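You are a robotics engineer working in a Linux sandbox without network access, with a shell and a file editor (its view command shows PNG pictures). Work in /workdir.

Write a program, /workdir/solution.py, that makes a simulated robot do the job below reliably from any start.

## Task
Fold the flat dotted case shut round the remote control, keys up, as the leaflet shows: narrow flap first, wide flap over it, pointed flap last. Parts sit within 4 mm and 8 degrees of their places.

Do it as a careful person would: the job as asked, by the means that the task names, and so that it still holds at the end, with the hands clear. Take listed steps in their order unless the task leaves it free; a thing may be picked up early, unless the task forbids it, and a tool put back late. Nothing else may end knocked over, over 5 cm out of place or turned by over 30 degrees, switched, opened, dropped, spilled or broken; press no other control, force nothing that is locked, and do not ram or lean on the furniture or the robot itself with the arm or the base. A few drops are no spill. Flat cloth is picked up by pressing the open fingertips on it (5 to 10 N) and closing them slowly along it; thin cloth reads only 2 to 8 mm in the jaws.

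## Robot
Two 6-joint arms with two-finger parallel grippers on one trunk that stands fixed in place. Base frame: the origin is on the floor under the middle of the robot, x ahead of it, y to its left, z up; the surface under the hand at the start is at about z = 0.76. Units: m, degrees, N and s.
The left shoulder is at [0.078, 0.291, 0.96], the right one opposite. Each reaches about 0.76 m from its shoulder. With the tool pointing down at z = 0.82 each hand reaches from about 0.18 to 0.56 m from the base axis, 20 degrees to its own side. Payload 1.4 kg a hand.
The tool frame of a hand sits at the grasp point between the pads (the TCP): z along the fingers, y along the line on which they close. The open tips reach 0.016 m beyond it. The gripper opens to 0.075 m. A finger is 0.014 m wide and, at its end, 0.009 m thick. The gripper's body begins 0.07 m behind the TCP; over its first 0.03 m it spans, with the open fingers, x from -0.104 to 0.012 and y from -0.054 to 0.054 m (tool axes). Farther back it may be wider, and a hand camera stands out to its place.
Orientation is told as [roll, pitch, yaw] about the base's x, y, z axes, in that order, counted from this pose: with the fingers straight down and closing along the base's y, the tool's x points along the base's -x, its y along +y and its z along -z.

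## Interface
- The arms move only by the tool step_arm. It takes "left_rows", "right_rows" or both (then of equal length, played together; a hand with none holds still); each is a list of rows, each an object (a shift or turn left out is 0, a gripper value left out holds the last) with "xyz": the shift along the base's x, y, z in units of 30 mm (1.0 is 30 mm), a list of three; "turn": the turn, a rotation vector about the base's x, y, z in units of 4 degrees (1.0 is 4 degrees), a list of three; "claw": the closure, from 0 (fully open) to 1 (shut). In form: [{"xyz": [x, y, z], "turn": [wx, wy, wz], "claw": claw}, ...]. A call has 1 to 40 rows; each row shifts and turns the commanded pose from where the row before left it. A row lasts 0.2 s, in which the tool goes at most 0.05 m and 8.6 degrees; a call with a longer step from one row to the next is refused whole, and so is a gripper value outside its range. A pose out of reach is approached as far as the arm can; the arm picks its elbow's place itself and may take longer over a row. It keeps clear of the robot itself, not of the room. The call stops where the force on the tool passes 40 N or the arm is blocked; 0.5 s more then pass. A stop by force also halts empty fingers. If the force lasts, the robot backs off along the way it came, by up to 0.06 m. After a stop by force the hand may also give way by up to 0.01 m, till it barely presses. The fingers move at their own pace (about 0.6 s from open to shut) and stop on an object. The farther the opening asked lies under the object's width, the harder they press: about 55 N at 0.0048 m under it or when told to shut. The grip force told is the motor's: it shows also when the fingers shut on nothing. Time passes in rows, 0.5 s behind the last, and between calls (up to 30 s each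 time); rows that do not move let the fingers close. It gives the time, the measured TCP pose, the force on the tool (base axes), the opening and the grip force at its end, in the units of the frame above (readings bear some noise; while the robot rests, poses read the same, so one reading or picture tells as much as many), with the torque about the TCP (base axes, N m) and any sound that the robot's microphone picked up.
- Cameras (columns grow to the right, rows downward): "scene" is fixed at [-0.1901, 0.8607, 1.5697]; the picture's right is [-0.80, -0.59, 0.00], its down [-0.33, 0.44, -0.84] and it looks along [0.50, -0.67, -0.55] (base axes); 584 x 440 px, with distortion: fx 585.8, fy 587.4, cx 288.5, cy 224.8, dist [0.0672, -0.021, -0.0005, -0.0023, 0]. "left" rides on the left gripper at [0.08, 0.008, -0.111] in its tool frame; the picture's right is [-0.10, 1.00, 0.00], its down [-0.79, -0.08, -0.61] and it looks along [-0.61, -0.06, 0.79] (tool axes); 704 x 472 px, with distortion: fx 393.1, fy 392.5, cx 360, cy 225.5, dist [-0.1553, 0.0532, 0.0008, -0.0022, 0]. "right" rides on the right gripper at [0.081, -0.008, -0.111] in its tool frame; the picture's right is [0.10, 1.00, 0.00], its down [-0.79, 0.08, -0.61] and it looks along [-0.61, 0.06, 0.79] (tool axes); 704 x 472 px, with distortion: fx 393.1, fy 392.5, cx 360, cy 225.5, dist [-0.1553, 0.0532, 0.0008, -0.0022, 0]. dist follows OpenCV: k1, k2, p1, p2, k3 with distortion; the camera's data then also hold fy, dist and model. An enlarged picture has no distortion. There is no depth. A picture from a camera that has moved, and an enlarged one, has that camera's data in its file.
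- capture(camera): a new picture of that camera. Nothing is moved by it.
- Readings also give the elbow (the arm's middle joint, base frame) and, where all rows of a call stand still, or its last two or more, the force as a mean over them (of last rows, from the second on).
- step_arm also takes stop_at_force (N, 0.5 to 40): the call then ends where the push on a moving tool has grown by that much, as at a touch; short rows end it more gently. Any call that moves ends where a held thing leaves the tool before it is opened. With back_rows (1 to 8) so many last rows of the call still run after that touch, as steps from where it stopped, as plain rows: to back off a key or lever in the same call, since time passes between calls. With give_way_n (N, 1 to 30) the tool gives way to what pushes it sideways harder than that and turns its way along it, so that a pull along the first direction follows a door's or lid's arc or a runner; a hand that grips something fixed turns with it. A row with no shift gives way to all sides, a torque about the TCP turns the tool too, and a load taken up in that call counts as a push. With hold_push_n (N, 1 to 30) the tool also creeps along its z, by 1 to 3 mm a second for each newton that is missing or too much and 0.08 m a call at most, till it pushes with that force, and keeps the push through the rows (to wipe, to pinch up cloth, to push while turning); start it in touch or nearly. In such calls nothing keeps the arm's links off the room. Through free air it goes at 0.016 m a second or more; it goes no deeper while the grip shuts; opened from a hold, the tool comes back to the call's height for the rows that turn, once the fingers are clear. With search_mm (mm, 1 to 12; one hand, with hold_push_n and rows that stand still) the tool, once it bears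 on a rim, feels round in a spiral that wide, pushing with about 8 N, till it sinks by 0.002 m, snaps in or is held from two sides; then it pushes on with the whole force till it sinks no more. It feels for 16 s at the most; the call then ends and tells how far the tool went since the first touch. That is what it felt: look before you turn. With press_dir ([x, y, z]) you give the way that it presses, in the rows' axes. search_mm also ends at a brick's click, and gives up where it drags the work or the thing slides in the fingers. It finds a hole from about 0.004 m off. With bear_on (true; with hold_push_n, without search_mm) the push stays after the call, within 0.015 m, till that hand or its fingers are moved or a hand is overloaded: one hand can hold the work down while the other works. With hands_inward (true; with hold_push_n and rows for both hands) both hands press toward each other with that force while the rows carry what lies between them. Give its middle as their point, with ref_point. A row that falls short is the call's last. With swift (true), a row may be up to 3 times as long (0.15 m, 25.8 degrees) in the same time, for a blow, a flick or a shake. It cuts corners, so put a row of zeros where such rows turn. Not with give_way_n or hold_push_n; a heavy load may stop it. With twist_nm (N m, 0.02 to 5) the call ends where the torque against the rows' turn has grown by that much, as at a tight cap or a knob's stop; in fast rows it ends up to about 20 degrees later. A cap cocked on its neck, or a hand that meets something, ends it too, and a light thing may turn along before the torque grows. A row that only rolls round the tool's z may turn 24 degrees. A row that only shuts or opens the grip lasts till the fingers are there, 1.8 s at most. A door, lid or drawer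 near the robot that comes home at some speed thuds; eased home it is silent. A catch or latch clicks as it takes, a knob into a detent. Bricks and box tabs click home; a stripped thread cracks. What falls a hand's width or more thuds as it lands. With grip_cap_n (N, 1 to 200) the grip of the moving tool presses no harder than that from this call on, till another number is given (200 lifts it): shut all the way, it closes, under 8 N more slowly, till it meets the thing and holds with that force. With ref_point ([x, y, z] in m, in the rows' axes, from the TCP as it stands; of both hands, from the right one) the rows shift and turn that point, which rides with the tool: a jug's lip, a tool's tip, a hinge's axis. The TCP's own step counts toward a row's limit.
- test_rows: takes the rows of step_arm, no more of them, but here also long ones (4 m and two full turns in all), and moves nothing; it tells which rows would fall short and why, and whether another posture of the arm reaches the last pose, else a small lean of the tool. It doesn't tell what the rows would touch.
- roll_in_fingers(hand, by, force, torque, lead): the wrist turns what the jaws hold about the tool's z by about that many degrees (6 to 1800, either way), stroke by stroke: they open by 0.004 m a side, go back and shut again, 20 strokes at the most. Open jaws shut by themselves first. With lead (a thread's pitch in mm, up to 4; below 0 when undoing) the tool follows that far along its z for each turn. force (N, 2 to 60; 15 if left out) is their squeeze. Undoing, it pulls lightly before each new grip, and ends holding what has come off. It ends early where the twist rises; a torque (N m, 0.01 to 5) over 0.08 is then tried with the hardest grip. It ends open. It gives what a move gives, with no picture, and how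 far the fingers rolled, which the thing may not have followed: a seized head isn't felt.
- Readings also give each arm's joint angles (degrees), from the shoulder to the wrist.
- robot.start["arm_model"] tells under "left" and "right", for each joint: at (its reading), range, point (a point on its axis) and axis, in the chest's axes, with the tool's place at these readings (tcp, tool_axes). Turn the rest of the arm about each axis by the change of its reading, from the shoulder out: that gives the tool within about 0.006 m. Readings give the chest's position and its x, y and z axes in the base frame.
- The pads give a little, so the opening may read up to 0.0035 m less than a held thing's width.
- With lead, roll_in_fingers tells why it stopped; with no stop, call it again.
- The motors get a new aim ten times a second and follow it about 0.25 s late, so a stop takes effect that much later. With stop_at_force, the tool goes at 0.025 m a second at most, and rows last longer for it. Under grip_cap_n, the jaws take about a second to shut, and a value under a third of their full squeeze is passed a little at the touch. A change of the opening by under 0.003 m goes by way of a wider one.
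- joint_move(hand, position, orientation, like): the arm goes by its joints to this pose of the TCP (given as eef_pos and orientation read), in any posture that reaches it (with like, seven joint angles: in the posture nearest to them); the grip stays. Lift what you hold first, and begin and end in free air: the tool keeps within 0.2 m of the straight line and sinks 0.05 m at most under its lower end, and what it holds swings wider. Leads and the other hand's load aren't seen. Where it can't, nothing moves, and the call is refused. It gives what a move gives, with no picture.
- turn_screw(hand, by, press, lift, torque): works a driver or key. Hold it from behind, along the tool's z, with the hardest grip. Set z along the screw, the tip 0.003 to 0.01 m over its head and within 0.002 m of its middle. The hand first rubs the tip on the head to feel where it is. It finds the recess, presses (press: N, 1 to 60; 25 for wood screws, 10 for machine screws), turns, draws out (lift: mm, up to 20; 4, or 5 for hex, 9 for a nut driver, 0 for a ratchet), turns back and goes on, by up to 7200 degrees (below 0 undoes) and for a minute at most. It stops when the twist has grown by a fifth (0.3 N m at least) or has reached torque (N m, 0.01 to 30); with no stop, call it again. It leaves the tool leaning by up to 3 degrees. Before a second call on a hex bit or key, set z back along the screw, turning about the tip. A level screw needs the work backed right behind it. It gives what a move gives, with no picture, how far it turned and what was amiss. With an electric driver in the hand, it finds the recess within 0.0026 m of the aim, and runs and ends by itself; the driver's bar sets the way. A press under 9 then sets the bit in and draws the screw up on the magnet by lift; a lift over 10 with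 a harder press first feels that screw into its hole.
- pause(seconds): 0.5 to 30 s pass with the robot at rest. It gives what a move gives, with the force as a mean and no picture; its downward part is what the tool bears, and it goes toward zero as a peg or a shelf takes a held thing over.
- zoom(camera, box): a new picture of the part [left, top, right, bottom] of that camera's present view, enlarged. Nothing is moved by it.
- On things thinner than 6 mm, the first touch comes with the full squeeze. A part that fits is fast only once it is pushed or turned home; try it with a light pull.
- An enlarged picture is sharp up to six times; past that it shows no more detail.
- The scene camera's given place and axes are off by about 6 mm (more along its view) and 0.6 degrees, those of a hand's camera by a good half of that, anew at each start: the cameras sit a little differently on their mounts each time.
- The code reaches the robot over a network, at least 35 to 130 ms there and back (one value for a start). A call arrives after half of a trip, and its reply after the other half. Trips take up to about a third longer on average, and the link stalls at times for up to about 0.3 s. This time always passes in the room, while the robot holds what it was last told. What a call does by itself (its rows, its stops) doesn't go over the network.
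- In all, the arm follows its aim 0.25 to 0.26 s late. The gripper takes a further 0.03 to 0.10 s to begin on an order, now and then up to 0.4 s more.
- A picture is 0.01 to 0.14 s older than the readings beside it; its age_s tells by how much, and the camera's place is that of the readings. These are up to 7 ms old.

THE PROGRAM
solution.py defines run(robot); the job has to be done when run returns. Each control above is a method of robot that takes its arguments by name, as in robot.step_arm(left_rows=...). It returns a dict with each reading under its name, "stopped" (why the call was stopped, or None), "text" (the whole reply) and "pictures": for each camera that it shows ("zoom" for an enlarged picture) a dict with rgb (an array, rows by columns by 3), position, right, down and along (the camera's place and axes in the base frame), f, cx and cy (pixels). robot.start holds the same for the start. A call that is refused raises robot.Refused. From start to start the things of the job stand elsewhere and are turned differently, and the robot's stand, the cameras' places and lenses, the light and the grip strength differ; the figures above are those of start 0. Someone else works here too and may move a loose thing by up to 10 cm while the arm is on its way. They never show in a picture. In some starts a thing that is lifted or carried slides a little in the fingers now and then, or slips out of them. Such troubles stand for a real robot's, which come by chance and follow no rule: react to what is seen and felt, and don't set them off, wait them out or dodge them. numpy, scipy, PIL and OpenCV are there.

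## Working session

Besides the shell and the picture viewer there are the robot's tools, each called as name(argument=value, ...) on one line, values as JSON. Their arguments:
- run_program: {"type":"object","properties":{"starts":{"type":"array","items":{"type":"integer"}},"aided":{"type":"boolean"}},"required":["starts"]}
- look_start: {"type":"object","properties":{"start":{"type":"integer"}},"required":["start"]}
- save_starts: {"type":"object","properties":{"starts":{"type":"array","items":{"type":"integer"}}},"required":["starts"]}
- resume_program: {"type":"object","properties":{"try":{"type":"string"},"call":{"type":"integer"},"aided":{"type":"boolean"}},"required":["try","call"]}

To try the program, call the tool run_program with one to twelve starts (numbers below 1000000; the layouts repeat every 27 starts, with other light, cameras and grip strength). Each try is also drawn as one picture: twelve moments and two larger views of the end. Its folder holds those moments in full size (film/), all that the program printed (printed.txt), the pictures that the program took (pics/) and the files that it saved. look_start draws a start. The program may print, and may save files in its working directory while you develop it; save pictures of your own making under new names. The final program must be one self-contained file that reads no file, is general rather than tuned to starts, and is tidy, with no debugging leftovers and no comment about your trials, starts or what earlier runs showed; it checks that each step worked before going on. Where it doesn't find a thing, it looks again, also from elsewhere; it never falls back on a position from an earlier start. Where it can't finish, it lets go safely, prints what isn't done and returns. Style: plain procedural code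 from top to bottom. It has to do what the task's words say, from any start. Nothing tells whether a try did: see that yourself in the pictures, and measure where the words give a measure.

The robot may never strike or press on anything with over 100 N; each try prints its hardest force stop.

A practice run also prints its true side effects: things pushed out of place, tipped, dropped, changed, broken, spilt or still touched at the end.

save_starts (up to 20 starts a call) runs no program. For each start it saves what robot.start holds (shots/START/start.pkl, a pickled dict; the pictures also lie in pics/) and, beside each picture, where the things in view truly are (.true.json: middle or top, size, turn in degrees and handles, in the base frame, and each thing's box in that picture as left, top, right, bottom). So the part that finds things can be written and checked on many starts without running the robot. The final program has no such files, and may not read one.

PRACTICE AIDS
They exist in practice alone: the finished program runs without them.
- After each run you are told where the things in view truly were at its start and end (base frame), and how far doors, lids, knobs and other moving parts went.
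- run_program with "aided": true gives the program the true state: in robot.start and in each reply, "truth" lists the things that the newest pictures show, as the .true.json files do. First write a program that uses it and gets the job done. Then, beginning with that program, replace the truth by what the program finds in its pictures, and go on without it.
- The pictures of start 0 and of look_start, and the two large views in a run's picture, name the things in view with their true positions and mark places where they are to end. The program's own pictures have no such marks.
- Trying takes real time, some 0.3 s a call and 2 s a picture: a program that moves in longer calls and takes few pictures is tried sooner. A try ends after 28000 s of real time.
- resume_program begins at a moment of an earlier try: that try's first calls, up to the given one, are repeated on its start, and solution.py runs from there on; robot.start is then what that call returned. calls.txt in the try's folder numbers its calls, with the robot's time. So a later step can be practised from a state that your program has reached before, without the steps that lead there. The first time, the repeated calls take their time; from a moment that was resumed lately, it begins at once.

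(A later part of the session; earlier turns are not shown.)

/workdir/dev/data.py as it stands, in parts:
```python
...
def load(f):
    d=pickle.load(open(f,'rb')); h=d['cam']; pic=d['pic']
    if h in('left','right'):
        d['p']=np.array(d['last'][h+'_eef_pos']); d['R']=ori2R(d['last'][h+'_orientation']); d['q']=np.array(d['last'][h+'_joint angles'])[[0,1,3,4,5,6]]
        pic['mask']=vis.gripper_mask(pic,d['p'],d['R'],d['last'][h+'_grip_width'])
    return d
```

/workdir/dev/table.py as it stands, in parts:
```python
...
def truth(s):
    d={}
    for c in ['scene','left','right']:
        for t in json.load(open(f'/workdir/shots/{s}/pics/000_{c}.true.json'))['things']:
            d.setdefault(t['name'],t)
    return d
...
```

```bash
cd /workdir; cat src/p2_vision.py
```

```text
# ---------------------------------------------------------------- pictures

SHADE = np.array([[10, 80, 190], [215, 180, 175], [165, 35, 45], [45, 45, 45], [190, 190, 190.0]])
CONTRAST = np.zeros((5, 5, 3))
for (one, two), weights in {(TABLE, PINK): (1, 0, -1), (TABLE, RED): (1, 0, -1), (TABLE, BLACK): (1, 0, -1),
                              (TABLE, PAPER): (1, 0, -1), (PINK, RED): (1, -1.25, 0), (BLACK, PINK): (1, 0, 0),
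                              (BLACK, RED): (1, -1, 0)}.items():
    CONTRAST[one, two], CONTRAST[two, one] = weights, -np.array(weights)

FINGER_HULLS = [[(0.007, 0, 0.016), (-0.009, 0, 0.016), (0.007, 0.003, 0.016), (-0.009, 0.003, 0.016),
                 (0.008, 0, -0.014), (-0.03, 0, -0.014), (0.008, 0.007, -0.014), (-0.03, 0.007, -0.014)],
                [(0.008, 0, -0.014), (-0.03, 0, -0.014), (0.008, 0.007, -0.014), (-0.03, 0.007, -0.014),
                 (0.009, 0, -0.066), (-0.085, 0, -0.066), (0.009, 0.029, -0.066), (-0.085, 0.029, -0.066)]]
FINGER_EDGES = [((4.9, 2.74, 16), (7, 6.32, -13.9), 14), ((7, 6.32, -13.9), (7, 21.4, -50), 14),
                ((-52.7, 0, -50), (-26.7, 0, -10), 10), ((-26.7, 0, -10), (-7.5, 0, 16), 8),
                ((-7.5, 0, 16), (4.9, 0, 16), 5), ((4.9, 0, 16), (4.9, 2.74, 16), 1)]


def camera_pose(pic, x):
    """Where the camera truly was, by the estimate x."""
    R = pic.axes @ spin(x[MOUNT[pic.name][3:]])
    eye = pic.eye + pic.axes @ x[MOUNT[pic.name][:3]]
    if pic.name in SIDE:
        p, tool = forward(pic.name, pic.q + x[OFFSET[pic.name]] + x[SAG[pic.name]] * pic.torques)
        turn = tool @ pic.tool[1].T
        eye, R = p + turn @ (eye - pic.tool[0]), turn @ R
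    return eye + x[JITTER[:3]], R @ spin(x[JITTER[3:]])


def project(pic, camera, points):
    local = (points - camera[0]) @ camera[1]
    a, b = (local[:, :2] / np.maximum(local[:, 2:], 0.01)).clip(-1.6, 1.6).T
    k1, k2, p1, p2, k3 = pic.dist
    r = a * a + b * b
    gain = 1 + r * (k1 + r * (k2 + r * k3))
    return np.c_[a * gain + 2 * p1 * a * b + p2 * (r + 2 * a * a), b * gain + p1 * (r + 2 * b * b) + 2 * p2 * a * b] * pic.f + pic.c


def sample(image, uv):
    flat = uv.reshape(len(uv), -1, 2).astype(np.float32)
    values = cv2.remap(image, flat[..., 0], flat[..., 1], cv2.INTER_LINEAR)
    return values.reshape(uv.shape[:-1] + image.shape[2:])


def in_view(pic, uv):
    return sample(pic.clear, uv) > 0.99


def fixed_camera(pic, x):
    """The camera's pose in the frame of its hand."""
    p, R = pic.tool
    return (pic.eye + pic.axes @ x[MOUNT[pic.name][:3]] - p) @ R, R.T @ pic.axes @ spin(x[MOUNT[pic.name][3:]])


def blank_fingers(pic):
    hulls = [(np.array(hull) + Y * pic.opening / 2) * [1, s, 1] for hull in FINGER_HULLS for s in (1, -1)]
    hulls.append(np.array(list(product((0.012, -0.1), (-0.056, 0.056), (-0.058, -0.085)))))
    mask = np.zeros(pic.rgb.shape[:2], np.uint8)
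    for hull in hulls:
        cv2.fillConvexPoly(mask, cv2.convexHull(project(pic, fixed_camera(pic, st.x), hull).astype(np.int32)), 1)
    grow = 2 * int(4 + 4000 * spread(MOUNT[pic.name][0])) + 1
    pic.clear[cv2.dilate(mask, np.ones((grow, grow), np.uint8)) > 0] = 0


def soft(value):
    return 0.5 + 0.5 * np.tanh(value)


def picture_from(name, data, reply):
    pic = SimpleNamespace(name=name, eye=np.array(data["position"]), dist=data.get("dist", np.zeros(5)),
                          axes=np.array([data["right"], data["down"], data["along"]]).T,
                          f=np.array([data["f"], data.get("fy", data["f"])]), c=np.array([data["cx"], data["cy"]]),
                          rgb=cv2.GaussianBlur(data["rgb"].astype(np.float32), (0, 0), 0.7))
    pic.clear = np.zeros(pic.rgb.shape[:2], np.float32)
    pic.clear[4:-4, 4:-4] = 1
    r, g, b = cv2.GaussianBlur(pic.rgb, (0, 0), 1.0).transpose(2, 0, 1)
    cyan = (2 * g + b) / 3
    pic.blue = soft(((cyan - r) / (cyan + r + 20) / np.clip(0.37 - b / 700, 0.034, 0.15) - 1) / 0.45)
    pic.redness = (r - g) / (r + g + 20)
    pic.red = soft((pic.redness - 0.3) / 0.08) * soft(((r - b) / (r + b + 20) - 0.1) / 0.08)
    pic.light = np.maximum(pic.blue, np.clip(r / 170, 0, 1))
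    if name in SIDE:
        pic.q = read_joints(name, reply)
        pic.tool, pic.torques = forward(name, pic.q), weight_torques(name, pic.q)
        pic.opening = reply[name + "_grip_width"]
        blank_fingers(pic)
    assume(JITTER, 0, [0.0005] * 3 + [0.12] * 3)
    return pic


def read_joints(hand, reply):
    q = inverse(hand, np.array(reply[hand + "_eef_pos"]), euler(reply[hand + "_orientation"]) @ DOWNWARD)
    return np.delete(reply[hand + "_joint angles"], 2) if q is None else q


def edge_points(pic, x, parts):
    """The points on the outlines of these solids at which the picture should show an edge or a crease line."""
    poses, camera = frames(x), camera_pose(pic, x)
    owner = np.concatenate([np.full(len(SOLIDS[part].points), part) for part in parts])
    local, way = np.vstack([SOLIDS[part].points for part in parts]), np.vstack([SOLIDS[part].ways for part in parts])
    line = (owner > BASE) & (owner <= POINTED_FLAP) & (local[:, 0] == 0) & (local[:, 2] > 0)
    local[line, 0] = SKIN * np.tan(np.radians(x[crease(owner[line])]) / 2)
    points = placed(poses, owner, local)
    tangent = placed(poses, owner, local + way) - points
    distance = norm(points - camera[0], axis=1)
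    ray = (points - camera[0]) / distance[:, None]
    aside = np.cross(ray, tangent)
    aside /= norm(aside, axis=1)[:, None] * pic.f[0]
    colour, depth, _ = cast(camera[0], np.vstack([ray + aside * k for k in (-3.5, -0.6, 0.6, 3.5)]), poses,
                           {*st.present, *parts})
    far, near, near_other, far_other = colour.reshape(4, -1)
    weights = CONTRAST[far, far_other]
    step = ((SHADE[near_other] - SHADE[near]) * weights).sum(1) > 0.5 * ((SHADE[far_other] - SHADE[far]) * weights).sum(1)
    step &= ~line
    line &= (far == PINK) & (far_other == PINK)
    weights[line] = CONTRAST[PINK, RED]
    uv = project(pic, camera, points)
    along = project(pic, camera, points + tangent / 2) - project(pic, camera, points - tangent / 2)
    normal = along[:, ::-1] * [-1, 1] / (norm(along, axis=1)[:, None] + 1e-9)
    normal *= np.sign(((project(pic, camera, points + aside * distance[:, None]) - uv) * normal).sum(1))[:, None]
    keep = (step | line) & (depth.reshape(4, -1)[1:3].min(0) > distance - 0.003)
    keep &= (ray @ camera[1][:, 2] > 0.55) & in_view(pic, uv)
    return SimpleNamespace(owner=owner[keep], local=local[keep], uv=uv[keep], along=along[keep], normal=normal[keep],
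                           weights=weights[keep], line=line[keep])


def best_offsets(score, liking):
    """For each row the place of the best peak, counted from the middle, and its liking."""
    k = liking[:, 1:-1].argmax(1) + 1
    rows = np.arange(len(k))
    before, top, after = score[rows, k - 1], score[rows, k], score[rows, k + 1]
    fine = np.clip((after - before) / (2 * (2 * top - before - after) + 1e-6), -0.5, 0.5)
    return k - score.shape[1] // 2 + fine, liking[rows, k] * (top >= before) * (top >= after)


def find_edges(pic, edges, reach):
    offsets = np.arange(-reach - 3, reach + 4)
    grid = (edges.uv[:, None, None] + offsets[None, :, None, None] * edges.normal[:, None, None]
            + np.linspace(-0.5, 0.5, 9)[None, None, :, None] * edges.along[:, None, None])
    rgb = sample(pic.rgb, grid)
    value = (rgb * edges.weights[:, None, None]).sum(3)
    level = rgb.max(3).mean(2)
    rise = np.median(value[:, 4:-2] - value[:, 2:-4], axis=2)
    ridge = np.sort(value[:, 3:-3] - (value[:, :-6] + value[:, 6:]) / 2, axis=2)[:, :, 2]
    score = np.where(edges.line[:, None], ridge, rise) * in_view(pic, grid[:, 3:-3, 4])
    level = np.maximum(level[:, :-6], level[:, 6:]) + 15
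    shift, strength = best_offsets(score, score / level * np.exp(-0.5 * (offsets[3:-3] / reach) ** 2))
    return shift, strength > 0.04


def solve(x, P, across, shift, found, reach, active):
    """One robust step that joins the measured edge shifts with what is already known."""
    root = np.linalg.cholesky(P)
    J = np.array([across(x + STEP * (np.arange(len(x)) == k)) / STEP[k] for k in active]).T @ root[active]
    prior, d = np.linalg.solve(root, x - st.x), np.zeros(len(x))
    for scale in np.array([1, 0.5, 0.3, 0.2, 0.2]) * (reach + 1):
        w = found / (1 + ((shift - J @ d) / scale) ** 2) ** 2 / (0.7 + 0.15 * reach) ** 2
        H = J.T @ (J * w[:, None]) + np.eye(len(x))
        d = np.linalg.solve(H, J.T @ (w * shift) - prior)
    P = root @ np.linalg.solve(H, root.T)
    return x + root @ d, (P + P.T) / 2, found & (abs(shift - J @ d) < 1.5)


def fit_edges(pic, parts, x, prior):
    active = np.r_[THINGS, LEAFLET, JITTER, MOUNT[pic.name]]
    if pic.name in SIDE:
        active = np.r_[active, OFFSET[pic.name], SAG[pic.name]]
    for reach in (16, 10, 6, 4, 3) if pic.name in SIDE else (8, 6, 4, 3):
        edges = edge_points(pic, x, parts)
        if len(edges.uv) < 10:
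            return SimpleNamespace(x=st.x, P=st.P, share=0.0, seen=np.zeros(10), met=np.zeros(10))
        across = lambda y: ((project(pic, camera_pose(pic, y), placed(frames(y), edges.owner, edges.local))
                             - edges.uv) * edges.normal).sum(1)
        x, P, met = solve(x, prior, across, *find_edges(pic, edges, reach), reach, active)
        x[CREASES] = x[CREASES].clip(-3, MOST_FOLDED)
    return SimpleNamespace(x=x, P=P, share=met.mean(), edges=edges, hits=met, seen=np.bincount(edges.owner, minlength=10),
                           met=np.bincount(edges.owner[met], minlength=10))


def surprise(x):
    """How far the state x is from the estimate: 1 or more is not to be put down to chance."""
    return (x - st.x) @ np.linalg.solve(st.P, x - st.x) / 60


def fit(pic, parts, start):
    """Fit these solids to the picture. Where the outcome is a surprise, the things have moved, not the cameras."""
    x = start
    if surprise(start) < 1:
        result = fit_edges(pic, parts, start, st.P)
        if surprise(result.x) < 1:
            return result
        x = result.x
    change = np.maximum(abs(x - st.x), abs(start - st.x))[THINGS]
    return fit_edges(pic, parts, start, st.P + np.diag(changed(THINGS, 4 * change ** 2, 0 * start)))


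def adopt(result):
    st.x, st.P = result.x, result.P


def fit_fingers(pic):
    """Learn from the outline of the open fingers how the hand's camera sits."""
    spans = [(np.array(a) / 1000 + Y * pic.opening / 2, np.subtract(b, a) / 1000 / n, i, s)
             for a, b, n in FINGER_EDGES for i in range(n) for s in (1, -1)]
    points = np.array([(a + way * (i + 0.5)) * [1, s, 1] for a, way, i, s in spans])
    ways = np.array([way * [1, s, 1] * s for _, way, _, s in spans])
    mount, bright = MOUNT[pic.name], pic.rgb.max(2)

    def outline(x):
        camera = fixed_camera(pic, x)
        uv = project(pic, camera, points)
        along = project(pic, camera, points + ways / 10) - uv
        return uv, along[:, ::-1] * [1, -1] / norm(along, axis=1)[:, None]

    def contrast(x):
        uv, normal = outline(x)
        return np.tanh((sample(bright, uv + 2 * normal) - sample(bright, uv - 2 * normal)) / 25).sum()

    tries = [st.x.copy() for _ in range(13 * 13 * 7)]
    for x, offset in zip(tries, product(np.linspace(-3, 3, 13), np.linspace(-3, 3, 13), np.linspace(-3, 3, 7))):
        x[mount[:3]] += spread(mount[:3]) * offset
    x = max(tries, key=contrast)
    for reach in (5, 4, 3, 3):
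        uv, normal = outline(x)
        values = sample(bright, uv[:, None] + np.arange(-reach - 1, reach + 2)[None, :, None] * normal[:, None])
        shift, strength = best_offsets(*[values[:, 2:] - values[:, :-2]] * 2)
        x, P, met = solve(x, st.P, lambda y: ((outline(y)[0] - uv) * normal).sum(1), shift, strength > 12, reach, mount)
    if met.mean() > 0.7:
        st.x, st.P = x, P
    return met.mean() > 0.7


def sweep(pic, layers, centre, radius, yaws, cell, count=4):
    """The best few places and yaws on the table for a set of marks, each layer being a picture and its points."""
    camera = camera_pose(pic, st.x)
    n = int(radius / cell) + 1
    pad = int(max(norm(points[:, :2], axis=1).max() for _, points in layers) / cell) + 2
    axis = np.arange(-n - pad, n + pad + 1) * cell
    ground = np.dstack(np.meshgrid(axis + centre[0], axis + centre[1], [TABLE_Z], indexing="ij")).reshape(-1, 3)
    total = np.zeros((len(yaws), 2 * n + 1, 2 * n + 1), np.float32)
    for image, points in layers:
        levels = np.round(points[:, 2] / 0.005).astype(int)
        for level in set(levels):
            uv = project(pic, camera, ground + UP * level * 0.005).reshape(len(axis), -1, 2)
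            flat = sample(image * pic.clear, uv) / len(points)
            for k, yaw in enumerate(yaws):
                for i, j in np.round(points[levels == level] @ spin(UP * yaw).T / cell).astype(int)[:, :2] + pad:
                    total[k] += flat[i:i + 2 * n + 1, j:j + 2 * n + 1]
    x, y = np.meshgrid(centre[0] + axis[pad:-pad], centre[1] + axis[pad:-pad], indexing="ij")
    total[:, (x > WORK_FAR) | (y < WORK_RIGHT) | (x - y > WORK_CORNER)] = -9
    found, m = [], int(0.025 / cell)
    for _ in range(count):
        k, i, j = np.unravel_index(total.argmax(), total.shape)
        found.append([centre[0] + (i - n) * cell, centre[1] + (j - n) * cell, yaws[k]])
        total[abs(wrap(yaws - yaws[k])) < 25, max(0, i - m):i + m + 1, max(0, j - m):j + m + 1] = -9
    return found


def case_layers(pic):
    """Marks just inside the case's outline, which should not be blue, and just outside, which should."""
    poses, inner, outer = frames(changed(CASE, 0)), [], []
    for panel in PANELS:
        half = len(SOLIDS[panel].points) // 2
        points, ways = SOLIDS[panel].points[:half] * [1, 1, 0], SOLIDS[panel].ways[:half]
        out = np.cross(ways, UP) / norm(ways, axis=1)[:, None]
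        inner.append(placed(poses, np.full(half, panel), points - out * 0.006))
        outer.append(placed(poses, np.full(half, panel), points + out * 0.009))
    inner, outer = np.vstack(inner), np.vstack(outer)
    for a, b in product((-0.005, 0.005), repeat=2):
        outer = outer[cast(UP * 3, outer + [a, b, -3], poses, PANELS)[0] == TABLE]
    return [(1 - 2 * pic.blue, inner[::2]), (2 * pic.blue - 1, outer)]


def remote_layers(ground):
    """Marks on the remote, where the ground should not show, and round it, where it should."""
    rows = np.linspace(-0.07, 0.07, 9)
    return [(1 - 2 * ground, np.array(remote_ring(0.007, 0.014) + list(product(rows, (-0.015, 0, 0.015), [0.014])))),
            (2 * ground - 1, np.array(remote_ring(-0.016, 0.005) + list(product(rows, (-0.04, 0.04), [0.005]))))]


def leaflet_layers(pic):
    """Marks on the leaflet's red drawings, on its blank paper, and on the table before it."""
    bars = [((-0.18, 0.143), (-0.11, 0.121)), ((-0.045, 0.155), (0.023, 0.136)), ((-0.05, 0.072), (0.05, 0.042)),
            ((0.08, 0.047), (0.185, 0.047))]
    across = np.linspace(-0.195, 0.195, 14)
    return [(2 * pic.red - 1, np.array([on_leaflet(*point) for bar in bars for point in np.linspace(*bar, 8)])),
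            (1 - 2 * (pic.red + pic.blue), np.array([on_leaflet(a, b) for a in across for b in (0.01, 0.1, 0.185)])),
            (pic.blue - 0.5, np.array([(0.012, a, 0) for a in across]))]


def shown_at(pic, image, points):
    return sample(image * pic.clear, project(pic, camera_pose(pic, st.x), points))


def colour_clues(pic):
    """Rays through the surroundings of the case, and how badly each colour would suit what they show."""
    eye, axes = camera_pose(pic, st.x)
    grid = np.dstack(np.meshgrid(np.arange(-420, 420, 6), np.arange(-270, 270, 6), pic.f[:1]))
    rays = grid.reshape(-1, 3) @ axes.T
    rays /= norm(rays, axis=1)[:, None]
    used = (norm(np.cross(rays, case_middle() - eye), axis=1) < 0.25) & (rays[:, 2] < -0.1) & (shown_at(pic, 1, eye + rays) > 0.99)
    rays = rays[used]
    if len(rays) < 50:
        return None
    blue, light, redness = (shown_at(pic, image, eye + rays) for image in (pic.blue, pic.light, cv2.blur(pic.redness, (5, 5))))
    red, pale = soft((redness - 0.33) / 0.05), soft((0.18 - redness) / 0.05)
    bare = on_map(cv2.erode(st.free * table_top(), np.ones((5, 5))), eye + rays * ((TABLE_Z - eye[2]) / rays[:, 2:]))
    costs = [(1 - blue) * bare, blue + 0.6 * red, np.maximum(blue, 0.7 * pale),
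             blue + red + 0.3 * (light > 0.95), 0 * blue]
    return SimpleNamespace(rays=rays @ axes, costs=np.array(costs).T, used=used.reshape(grid.shape[:2]))


def misfit(pic, clues, x):
    """Where the picture has other colours than the state x would give: how much of it lies at the case,
    as a share of the case's area, and how much there is in all."""
    eye, axes = camera_pose(pic, x)
    colour, _, owner = cast(eye, clues.rays @ axes.T, frames(x), st.present)
    costs, case = clues.costs[np.arange(len(colour)), colour], np.zeros(clues.used.shape, np.uint8)
    case[clues.used] = np.isin(owner, PANELS)
    return costs[cv2.dilate(case, np.ones((7, 7)))[clues.used] > 0].sum() / (case.sum() + 100), costs.sum() / 1500


def slid(pic, clues, x):
    """The state x with the case at the place nearby that suits the picture's colours best."""
    for step in (0.012, 0.006, 0.003):
        near = [changed(CASE[:2], x[CASE[:2]] + way, x) for way in product((0, -step, step), repeat=2)]
        x = min(near, key=lambda y: misfit(pic, clues, y)[1])
    return x


def refolded(pic, clues, x):
    """The state x with the creases that suit the picture's colours best."""
    eye, axes = camera_pose(pic, x)
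    rays = clues.rays @ axes.T
    for chain_of in [(WIDE_SIDE, WIDE_FLAP), (NARROW_SIDE, NARROW_FLAP), (HEAD_END, POINTED_FLAP), (SHORT_END,)]:
        rest, limit, _ = cast(eye, rays, frames(x), [part for part in st.present if part not in chain_of])
        creases = crease(np.array(chain_of))

        def cost(angles):
            colour, depth, _ = cast(eye, rays, frames(changed(creases, angles, x)), chain_of)
            return (clues.costs[np.arange(len(rays)), np.where(depth < limit, colour, rest)].sum()
                    + 0.2 * abs(angles - st.x[creases]).sum())

        best = min([x[creases]] + list(np.array(list(product(range(4, 105, 12), repeat=len(creases))))), key=cost)
        x = changed(creases, min(best + np.array(list(product((0, -4, 4), repeat=len(creases)))), key=cost), x)
    return x


# ---------------------------------------------------------------- the free part of the table

CELL = 0.01
MAP = np.dstack(np.meshgrid(np.arange(0.1, 0.9, CELL), np.arange(-0.6, 0.6, CELL), [TABLE_Z], indexing="ij")).reshape(80, -1, 3)


def on_map(image, points):
    return sample(image, (points - MAP[0, 0])[:, 1::-1] / CELL)


def map_of(parts):
    """The cells under these solids."""
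    return (cast(UP * 9, MAP.reshape(-1, 3) - UP * 9, frames(st.x), parts)[2] >= 0).reshape(MAP.shape[:2]).astype(np.uint8)


def note_free_table(pic):
    blue = shown_at(pic, pic.blue, MAP.reshape(-1, 3)).reshape(MAP.shape[:2]) > 0.7
    st.bare |= blue
    st.free = np.maximum(st.free, blue | (cv2.dilate(map_of(PANELS), np.ones((5, 5))) > 0))


def table_top():
    """The cells within the outline of the largest patch of bare table."""
    count, labels, sizes, _ = cv2.connectedComponentsWithStats(cv2.erode(st.bare.astype(np.uint8), np.ones((3, 3))))
    table = np.zeros(st.bare.shape, np.uint8)
    if count > 1:
        patch = labels == 1 + sizes[1:, cv2.CC_STAT_AREA].argmax()
        cv2.fillConvexPoly(table, cv2.convexHull(cv2.findNonZero(patch.astype(np.uint8))), 1)
    return table


def depth_in(cells):
    """For each cell how far inside the given ones it is, below zero outside them."""
    inside, outside = (cv2.distanceTransform(mask.astype(np.uint8), cv2.DIST_L2, 5) for mask in (cells > 0, cells == 0))
    return (np.where(cells > 0, inside - 0.5, 0.5 - outside) * CELL).astype(np.float32)
```

```bash
cd /workdir; cat dev/table.py; cat dev/mont.py; ls shots/8 shots/8/pics; cat shots/8/pics/*scene*.true.json | head -c 5000
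```

```text
import json,pickle,numpy as np,glob,sys
def truth(s):
    d={}
    for c in ['scene','left','right']:
        for t in json.load(open(f'/workdir/shots/{s}/pics/000_{c}.true.json'))['things']:
            d.setdefault(t['name'],t)
    return d
if __name__=='__main__':
  for s in range(40):
    d=truth(s); st=pickle.load(open(f'shots/{s}/start.pkl','rb'))
    cn=[k for k in d if k.endswith('remote case')]
    c=d[cn[0]] if cn else None
    r=d.get('remote control'); l=d.get('leaflet')
    def ang(n):
        if n not in d or c is None: return None
        v=np.array(d[n]['centre'])-c['centre']; return round(np.degrees(np.arctan2(v[1],v[0])))
    print(s,cn[0][:-12] if cn else None,c and (c['centre'],c['size']),'head',ang('remote case head end'),'wide',ang('remote case wide side'),'| R',r and (r['centre'][:2],r['size'],r['yaw']),'| L',l and (l['centre'][:2],l['yaw']),'|',st['left_eef_pos'],st['right_eef_pos'],np.round(st['pictures']['scene']['position'],2))
import sys,cv2,numpy as np
def mont(imgs,cols,w,labels=None):
    out=[]
    h=None
    for i,im in enumerate(imgs):
        if isinstance(im,str): im=cv2.imread(im)
        if h is None: h=int(im.shape[0]*w/im.shape[1])
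        s=min(w/im.shape[1],h/im.shape[0])
        im2=cv2.resize(im,None,fx=s,fy=s,interpolation=cv2.INTER_AREA if s<1 else cv2.INTER_CUBIC)
        c=np.zeros((h,w,3),np.uint8); c[:min(h,im2.shape[0]),:min(w,im2.shape[1])]=im2[:h,:w]
        if labels: cv2.putText(c,str(labels[i]),(4,16),0,0.55,(0,0,0),3);cv2.putText(c,str(labels[i]),(4,16),0,0.55,(0,255,255),1)
        out.append(c)
    while len(out)%cols: out.append(np.zeros_like(out[0]))
    return np.vstack([np.hstack(out[i:i+cols]) for i in range(0,len(out),cols)])
if __name__=='__main__':
    import os
    cv2.imwrite(sys.argv[1],mont(sys.argv[4:],int(sys.argv[2]),int(sys.argv[3]),[os.path.basename(f)[:-4] for f in sys.argv[4:]]))
shots/8:
pics
start.pkl

shots/8/pics:
000_left.json
000_left.png
000_left.true.json
000_right.json
000_right.png
000_right.true.json
000_scene.json
000_scene.png
000_scene.true.json
{"time_s": 0.0, "things": [{"name": "red dotted remote case", "centre": [0.533, 0.126, 0.762], "size": [0.186, 0.054, 0.004], "yaw": -171.0, "tilt": 0, "foot_top_z": [0.76, 0.763], "box": [283, 280, 395, 326]}, {"name": "remote control", "centre": [0.547, -0.155, 0.769], "size": [0.046, 0.175, 0.017], "yaw": 61.0, "tilt": 0, "foot_top_z": [0.76, 0.777], "box": [337, 158, 409, 216]}, {"name": "red thread spool", "centre": [0.277, -0.573, 1.033], "size": [0.027, 0.027, 0.044], "yaw": -135.0, "tilt": 0, "foot_top_z": [1.011, 1.055]}, {"name": "sewing machine", "centre": [0.329, -0.538, 0.913], "moves": "turns", "axis": [0.71, 0.71, 0.0], "pivot": [0.419, -0.56, 0.825], "now": -0.0, "shut_open": [0.0, 48.0], "box": [403, -2, 587, 133]}, {"name": "stitch length lever", "centre": [0.232, -0.544, 0.908], "handles": [[0.229, -0.541, 0.908]], "moves": "slides", "axis": [0.0, 0.0, 1.0], "now": 0.027, "shut_open": [0.0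, 0.041], "box": [569, 43, 582, 54]}, {"name": "foot pressure screw", "centre": [0.442, -0.426, 1.018], "handles": [[0.442, -0.426, 1.022]], "moves": "turns", "axis": [0.0, 0.0, -1.0], "pivot": [0.442, -0.426, 1.011], "now": 120.0, "shut_open": [0.0, 240.0], "box": [475, 4, 485, 14]}, {"name": "needle bar", "centre": [0.429, -0.415, 0.955], "moves": "slides", "axis": [0.0, 0.0, -1.0], "now": 0.0, "shut_open": [-0.001, 0.028], "box": [462, -1, 490, 89]}, {"name": "presser foot", "centre": [0.44, -0.425, 0.896], "moves": "slides", "axis": [0.0, 0.0, 1.0], "now": 0.0022, "shut_open": [0.0, 0.011], "box": [453, 80, 468, 100]}, {"name": "hand wheel", "centre": [0.21, -0.639, 0.978], "handles": [[0.207, -0.641, 1.035]], "moves": "turns", "axis": [-0.71, -0.71, 0.0], "pivot": [0.207, -0.641, 0.978], "now": 0.0, "shut_open": [0.0, 360.0]}, {"name": "bed latch", "centre": [0.195, -0.518, 0.83], "handles": [[0.193, -0.517, 0.835]], "moves": "turns", "axis": [0.0, 0.0, 1.0], "pivot": [0.193, -0.517, 0.828], "now": 0.0, "shut_open": [0.0, 90.0], "box": [574, 86, 585, 95]}, {"name": "remote case pointed flap", "centre": [0.389, 0.104, 0.78], "moves": "turns", "axis": [-0.15, 0.99, 0.0], "pivot": [0.411, 0.108, 0.769], "now": 14.0, "shut_open": [90.0, 0.0], "box": [411, 306, 443, 327]}, {"name": "thread tension nut", "centre": [0.482, -0.424, 0.912], "handles": [[0.482, -0.424, 0.912]], "moves": "turns", "axis": [0.71, 0.71, 0.0], "pivot": [0.48, -0.426, 0.912], "now": 120.0, "shut_open": [0.0, 240.0], "box": [442, 52, 447, 58]}, {"name": "remote case head end", "centre": [0.426, 0.11, 0.765], "moves": "turns", "axis": [-0.15, 0.99, 0.0], "pivot": [0.441, 0.112, 0.762], "now": 13.5, "shut_open": [90.0, 0.0], "box": [391, 297, 413, 327]}, {"name": "sewing machine base", "centre": [0.339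, -0.517, 0.792], "size": [0.493, 0.23, 0.064], "yaw": -135.0, "tilt": 0, "foot_top_z": [0.76, 0.824], "box": [390, 34, 586, 154]}, {"name": "remote case narrow flap", "centre": [0.522, 0.195, 0.777], "moves": "turns", "axis": [0.99, 0.15, 0.0], "pivot": [0.525, 0.175, 0.767], "now": 13.9, "shut_open": [90.0, 0.0], "box": [276, 315, 391, 352]}, {"name": "red dotted remote cover", "centre": [0.467, -0.395, 0.831], "corners": [[0.519, -0.434, 0.834], [0.527, -0.297, 0.816], [0.422, -0.289, 0.829], [0.41, -0.502, 0.835]], "top_z": 0.847, "box": [402, 70, 476, 135]}]}
```

```bash
cd /workdir; python3 - <<'E'
import cv2,glob,numpy as np
ims=[]
for n in (8,10,12,7):
    f=glob.glob(f'shots/{n}/pics/*scene.png')[0]
    im=cv2.imread(f); cv2.putText(im,str(n),(10,30),0,1,(255,255,255),2); ims.append(im)
cv2.imwrite('pics/m_diag.png',np.vstack([np.hstack(ims[:2]),np.hstack(ims[2:])]))
E
```

```text
(no output)
```

View /workdir/pics/m_diag.png

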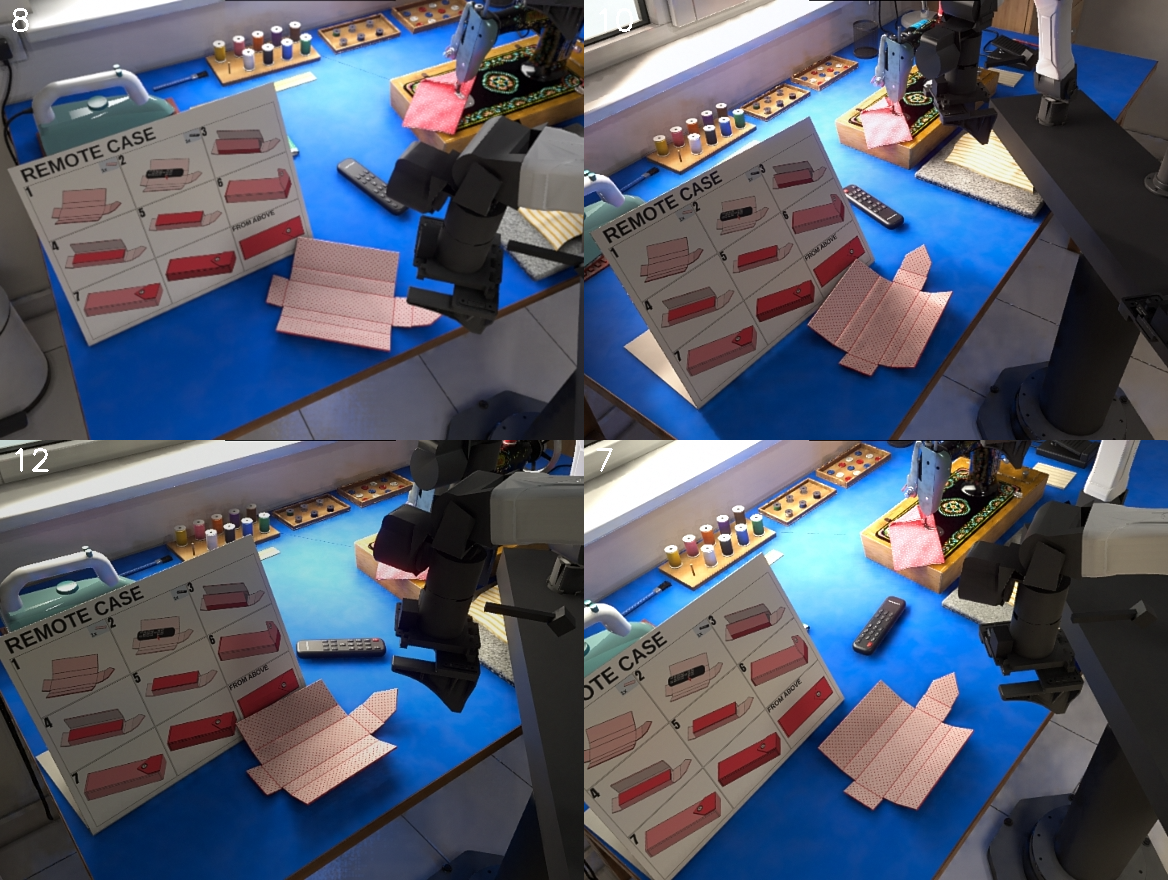

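```bash
cd /workdir; python3 - <<'E'
import sys; sys.path.insert(0,'dev')
from table import *
for s in range(27):
    d=truth(s); st=pickle.load(open(f'shots/{s}/start.pkl','rb'))
    b=d.get('sewing machine base'); l=d.get('leaflet'); r=d.get('remote control'); n=d.get('needle bar') or d.get('presser foot')
    c=[v for k,v in d.items() if k.endswith('remote case')]
    print(s,'base',b and (b['centre'][:2],b['yaw']),'needle',n and n['centre'][:2],'leaf',l and (l['centre'][:2],l['yaw']),'rem',r and r['centre'][:2],'case',c and c[0]['centre'][:2],'RH',np.round(st['right_eef_pos'],2), np.round(st['right_orientation']))
names=set()
for s in range(40): names|=set(truth(s))
print(sorted(names))
E
```

```text
0 base None needle [0.697, -0.39] leaf ([0.605, 0.258], -88.0) rem [0.658, -0.079] case [0.418, 0.068] RH [ 0.27 -0.46  0.97] [-0.  0. -0.]
1 base None needle None leaf ([0.706, -0.004], -137.0) rem [0.474, -0.167] case [0.548, 0.14] RH [ 0.31 -0.13  1.01] [ 0. -0.  0.]
2 base None needle [0.334, -0.461] leaf None rem [0.479, -0.201] case [0.528, 0.166] RH [ 0.25 -0.1   1.01] [ 1. -0.  0.]
3 base None needle None leaf None rem [0.419, -0.248] case [0.526, 0.073] RH [ 0.3  -0.15  1.02] [0. 0. 0.]
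4 base None needle [0.661, -0.44] leaf ([0.627, 0.232], -92.0) rem [0.551, -0.135] case [0.312, 0.081] RH [ 0.27 -0.46  0.97] [-0. -0. -0.]
5 base None needle None leaf ([0.719, 0.235], -89.0) rem [0.583, -0.108] case [0.431, 0.105] RH [ 0.27 -0.45  0.97] [-0.  1. -0.]
6 base None needle [0.323, -0.592] leaf None rem [0.453, -0.256] case [0.451, -0.03] RH [ 0.33 -0.26  0.97] [ 0. -0.  0.]
7 base ([0.268, -0.587], -135.0) needle [0.359, -0.486] leaf None rem [0.504, -0.255] case [0.512, 0.051] RH [ 0.18 -0.52  0.98] [-1. -0. -0.]
8 base ([0.339, -0.517], -135.0) needle [0.429, -0.415] leaf None rem [0.547, -0.155] case [0.533, 0.126] RH [ 0.27 -0.45  1.02] [-1.  0.  0.]
9 base ([0.304, -0.623], -135.0) needle [0.394, -0.521] leaf None rem [0.472, -0.199] case [0.536, 0.074] RH [ 0.26 -0.47  0.97] [-1.  0.  0.]
10 base None needle [0.394, -0.45] leaf None rem [0.517, -0.173] case [0.554, 0.15] RH [ 0.32 -0.11  0.97] [ 0. -0.  0.]
11 base None needle [0.661, -0.44] leaf ([0.582, 0.2], -85.0) rem [0.494, -0.176] case [0.333, 0.114] RH [ 0.27 -0.46  1.  ] [-1.  0. -0.]
12 base None needle None leaf ([0.719, 0.096], -129.0) rem [0.473, -0.148] case [0.484, 0.109] RH [ 0.26 -0.09  1.01] [ 0. -0.  0.]
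13 base None needle [0.369, -0.567] leaf None rem [0.482, -0.3] case [0.455, 0.019] RH [ 0.34 -0.2   0.97] [ 1. -0. -0.]
14 base None needle None leaf ([0.636, 0.198], -87.0) rem [0.634, -0.141] case [0.429, 0.155] RH [ 0.28 -0.44  0.99] [-1.  0. -0.]
15 base ([0.233, -0.623], -135.0) needle [0.334, -0.531] leaf None rem [0.421, -0.25] case [0.501, 0.109] RH [ 0.26 -0.47  1.02] [-1.  0. -0.]
16 base None needle None leaf ([0.626, 0.275], -93.0) rem [0.645, -0.074] case [0.377, 0.055] RH [ 0.3  -0.13  0.97] [0. 0. 0.]
17 base None needle None leaf ([0.637, 0.254], -93.0) rem [0.621, -0.111] case [0.397, 0.051] RH [ 0.31 -0.12  0.97] [ 1. -0.  0.]
18 base None needle None leaf ([0.674, 0.233], -91.0) rem [0.563, -0.105] case [0.453, 0.07] RH [ 0.3  -0.14  0.97] [ 0.  0. -0.]
19 base None needle [0.323, -0.521] leaf None rem [0.438, -0.217] case [0.456, 0.033] RH [ 0.36 -0.26  0.97] [-0. -0.  0.]
20 base None needle [0.697, -0.39] leaf ([0.638, 0.279], -93.0) rem [0.565, -0.102] case [0.384, 0.105] RH [ 0.28 -0.45  0.99] [-0.  0.  0.]
21 base None needle [0.369, -0.567] leaf None rem [0.445, -0.23] case [0.512, -0.004] RH [ 0.33 -0.22  0.97] [ 0. -1.  0.]
22 base ([0.304, -0.552], -135.0) needle [0.394, -0.45] leaf None rem [0.607, -0.2] case [0.478, 0.055] RH [ 0.25 -0.48  1.02] [-1. -0. -0.]
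23 base None needle None leaf None rem [0.442, -0.285] case [0.462, 0.016] RH [ 0.29 -0.17  1.02] [0. 0. 0.]
24 base None needle [0.323, -0.592] leaf None rem [0.427, -0.319] case [0.49, 0.018] RH [ 0.28 -0.18  1.03] [ 0. -0.  0.]
25 base ([0.268, -0.658], -135.0) needle [0.359, -0.556] leaf None rem [0.561, -0.341] case [0.484, -0.003] RH [ 0.22 -0.51  1.  ] [-1.  0. -0.]
26 base None needle None leaf None rem [0.632, -0.13] case [0.419, 0.127] RH [ 0.3  -0.14  0.97] [0. 1. 0.]
['accessory box lid', 'bed latch', 'bobbin winder', 'finished green remote cover', 'foot pressure screw', 'hand wheel', 'leaflet', 'needle bar', 'presser foot', 'presser foot lever', 'pressing board', 'red dotted remote case', 'red dotted remote cover', 'red thread spool', 'remote case head end', 'remote case narrow flap', 'remote case narrow side', 'remote case pointed flap', 'remote case short end', 'remote case wide flap', 'remote case wide side', 'remote control', 'sewing machine', 'sewing machine base', 'stitch length lever', 'thread tension nut', 'winder spindle shaft', 'yellow striped lining']
```

```bash
cd /workdir; cat dev/wrapper.py; cat dev/build.py; cat dev/leaf.py; cat dev/S; cat dev/ed.py; ls runs | tail -20; ls runs/040_start120 | head -20
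```

```text
import sys; sys.path.insert(0,'/workdir/dev')
import build,hook,traceback; build.load(globals())
real_run=run
def run(robot):
    spy=hook.install(globals(),robot,['look_at_remote','rake','drag','carry_remote','push','carry','squeeze','choose_place']); spy.verbose=1
    try:
        real_run(spy)
    except Exception: spy.log(traceback.format_exc())
    spy.save()
import glob
def source(): return ''.join(open(f).read() for f in sorted(glob.glob('/workdir/src/p*.py')))
def load(g): exec(compile(source(),'/workdir/dev/all.py','exec'),g); open('/workdir/dev/all.py','w').write(source())
if __name__=='__main__': open('/workdir/solution.py','w').write(source())
import pickle,glob,sys,numpy as np
for d in sorted(f for p in sys.argv[1:] for f in glob.glob(f'/workdir/runs/{p}*')):
    last={}
    for f in sorted(glob.glob(d+'/p*.pkl')):
        T=pickle.load(open(f,'rb'))['truth']
        for k,t in T.items():
            if 'remote c' in k: continue
            c=np.array(t.get('centre',[0,0,0]))
            if k in last and np.linalg.norm(c-last[k][0])>0.0012: print(d[14:],k,last[k][1],'->',f[-7:-4],((c-last[k][0])*1000).round())
            last[k]=(c,f[-7:-4])
#!/usr/bin/env python3
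# one-paragraph summary per run: dev/S prefix
import sys,glob,re
for d in sorted(glob.glob('/workdir/runs/'+sys.argv[1]+'*'),key=lambda d:int(d.split('start')[1])):
    try: L=open(d+'/log.txt').read().split('\n')
    except: continue
    out=[]; T=None; E=None; t=''; cur=None; nF=0
    idx={'narrow side':(0,1),'narrow flap':(0,1),'wide side':(2,3),'wide flap':(2,3),'short end':(4,),'head end':(5,6),'pointed flap':(5,6)}
    def close():
        if cur is None: return
        a=(T or E or '').split()
        if cur[0] in('push','carry'): out.append(cur[0][0]+''.join(w[0] for w in cur[1].split()).upper()+':'+'/'.join(a[1+i] for i in idx[cur[1]]))
        elif cur[0]=='squeeze': out.append('sq:'+'/'.join(a[1:5]))
        elif cur[0]=='carry_remote': out.append('CR:'+(a[11] if len(a)>11 else '?').replace(',t0',''))
        elif cur[0]!='look_at_remote': out.append(cur[0][:5])
    for l in L:
        m=re.search(r'\bT( -?[\dna]+){7} c \S+ r \S+',l)
        if m: T=m.group(0)
        m=re.search(r'\bE( -?\d+){7} c \S+( r \S+)?',l)
        if m: E=m.group(0)
        if ' False ' in l: out.append('?'+l.split()[1][0])
        m=re.match(r'#(\d+) t(\d+) > (\w+) ?([a-z]+ [a-z]+)?',l)
        if m: close(); cur=(m.group(3),m.group(4)); t=f'#{m.group(1)} {m.group(2)}s'
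        if l.startswith('PRINT') and 'is shut' not in l or ' ! ' in l or 'Error' in l: out.append('['+l.strip()[:110]+']')
    close(); print(d[14:],t,' '.join(out)); print('   END',T,'|',E)
import glob
def sub(a,b,f=None):
    fs=[f] if f else [g for g in sorted(glob.glob('/workdir/src/p*.py')) if a in open(g).read()]
    assert len(fs)==1,(fs,a)
    s=open(fs[0]).read(); assert s.count(a)==1,(s.count(a),a); open(fs[0],'w').write(s.replace(a,b))
def redo(start,end,new):
    """replace from start up to (not including) end"""
    fs=[g for g in sorted(glob.glob('/workdir/src/p*.py')) if start in open(g).read()]; assert len(fs)==1,(fs,start)
    s=open(fs[0]).read(); assert s.count(start)==1,start; a=s.index(start); b=s.index(end,a+len(start)) if end else len(s); open(fs[0],'w').write(s[:a]+new+s[b:])
037_start25
037_start26
038_start0
038_start1
038_start2
038_start24
038_start25
038_start26
039_start111
039_start112
039_start113
039_start114
039_start115
039_start116
040_start117
040_start118
040_start119
040_start120
040_start121
040_start122
calls.txt
film
film.png
log.txt
moves.pkl
p001.pkl
p004.pkl
p006.pkl
p008.pkl
p010.pkl
p012.pkl
p015.pkl
p017.pkl
p019.pkl
p021.pkl
p023.pkl
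p026.pkl
p036.pkl
p039.pkl
p041.pkl
```

```bash
cd /workdir; python3 - <<'E'
import sys; sys.path.insert(0,'dev')
from table import *
for s in (9,15,25,8,0,4):
    d=truth(s)
    n=np.array(d['needle bar']['centre']); yaw=-135 if s not in (0,4) else -90
    u=np.array([np.cos(np.radians(yaw)),np.sin(np.radians(yaw)),0]); v=np.array([u[1],-u[0],0])
    print(s)
    for k,t in d.items():
        if 'remote case' in k or k in('leaflet',): continue
        c=np.array(t['centre'])-n
        if s in (9,0) or k in ('pressing board','accessory box lid','finished green remote cover'): print('  ',k,np.round([c@u,c@v,t['centre'][2]],3),t.get('size'),t.get('foot_top_z'),[list(np.round([(np.array(q)-n)@u,(np.array(q)-n)@v,q[2]],3)) for q in t.get('corners',[])])
E
python3 dev/mont.py pics/m_mach.png 2 704 shots/9/pics/000_scene.png shots/25/pics/000_scene.png shots/0/pics/000_scene.png shots/15/pics/000_scene.png
```

```text
9
   remote control [-0.283  0.173  0.769] [0.046, 0.175, 0.017] [0.76, 0.777] []
   needle bar [0.    0.    0.955] None None []
   foot pressure screw [-1.000e-03 -1.600e-02  1.018e+00] None None []
   presser foot [ 0.    -0.014  0.896] None None []
   sewing machine [ 0.158 -0.016  0.913] None None []
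   presser foot lever [ 0.003 -0.059  0.924] None None []
   red dotted remote cover [-0.041 -0.013  0.831] None None [[np.float64(-0.049), np.float64(-0.076), np.float64(0.834)], [np.float64(-0.153), np.float64(0.014), np.float64(0.816)], [np.float64(-0.084), np.float64(0.094), np.float64(0.829)], [np.float64(0.076), np.float64(-0.047), np.float64(0.835)]]
   red thread spool [ 0.221 -0.004  1.033] [0.027, 0.027, 0.044] [1.011, 1.055] []
   yellow striped lining [0.077 0.269 0.78 ] None None [[np.float64(0.182), np.float64(0.169), np.float64(0.783)], [np.float64(-0.033), np.float64(0.165), np.float64(0.781)], [np.float64(-0.037), np.float64(0.386), np.float64(0.779)], [np.float64(0.177), np.float64(0.387), np.float64(0.779)]]
   bed latch [0.239 0.093 0.83 ] None None []
   pressing board [0.073 0.274 0.768] [0.36, 0.29, 0.016] [0.76, 0.776] []
   sewing machine base [ 0.136 -0.008  0.792] [0.493, 0.23, 0.064] [0.76, 0.824] []
   hand wheel [ 0.314 -0.003  0.978] None None []
   accessory box lid [ 0.339 -0.001  0.827] None None []Traceback (most recent call last):
  File "<stdin>", line 5, in <module>
KeyError: 'needle bar'
```

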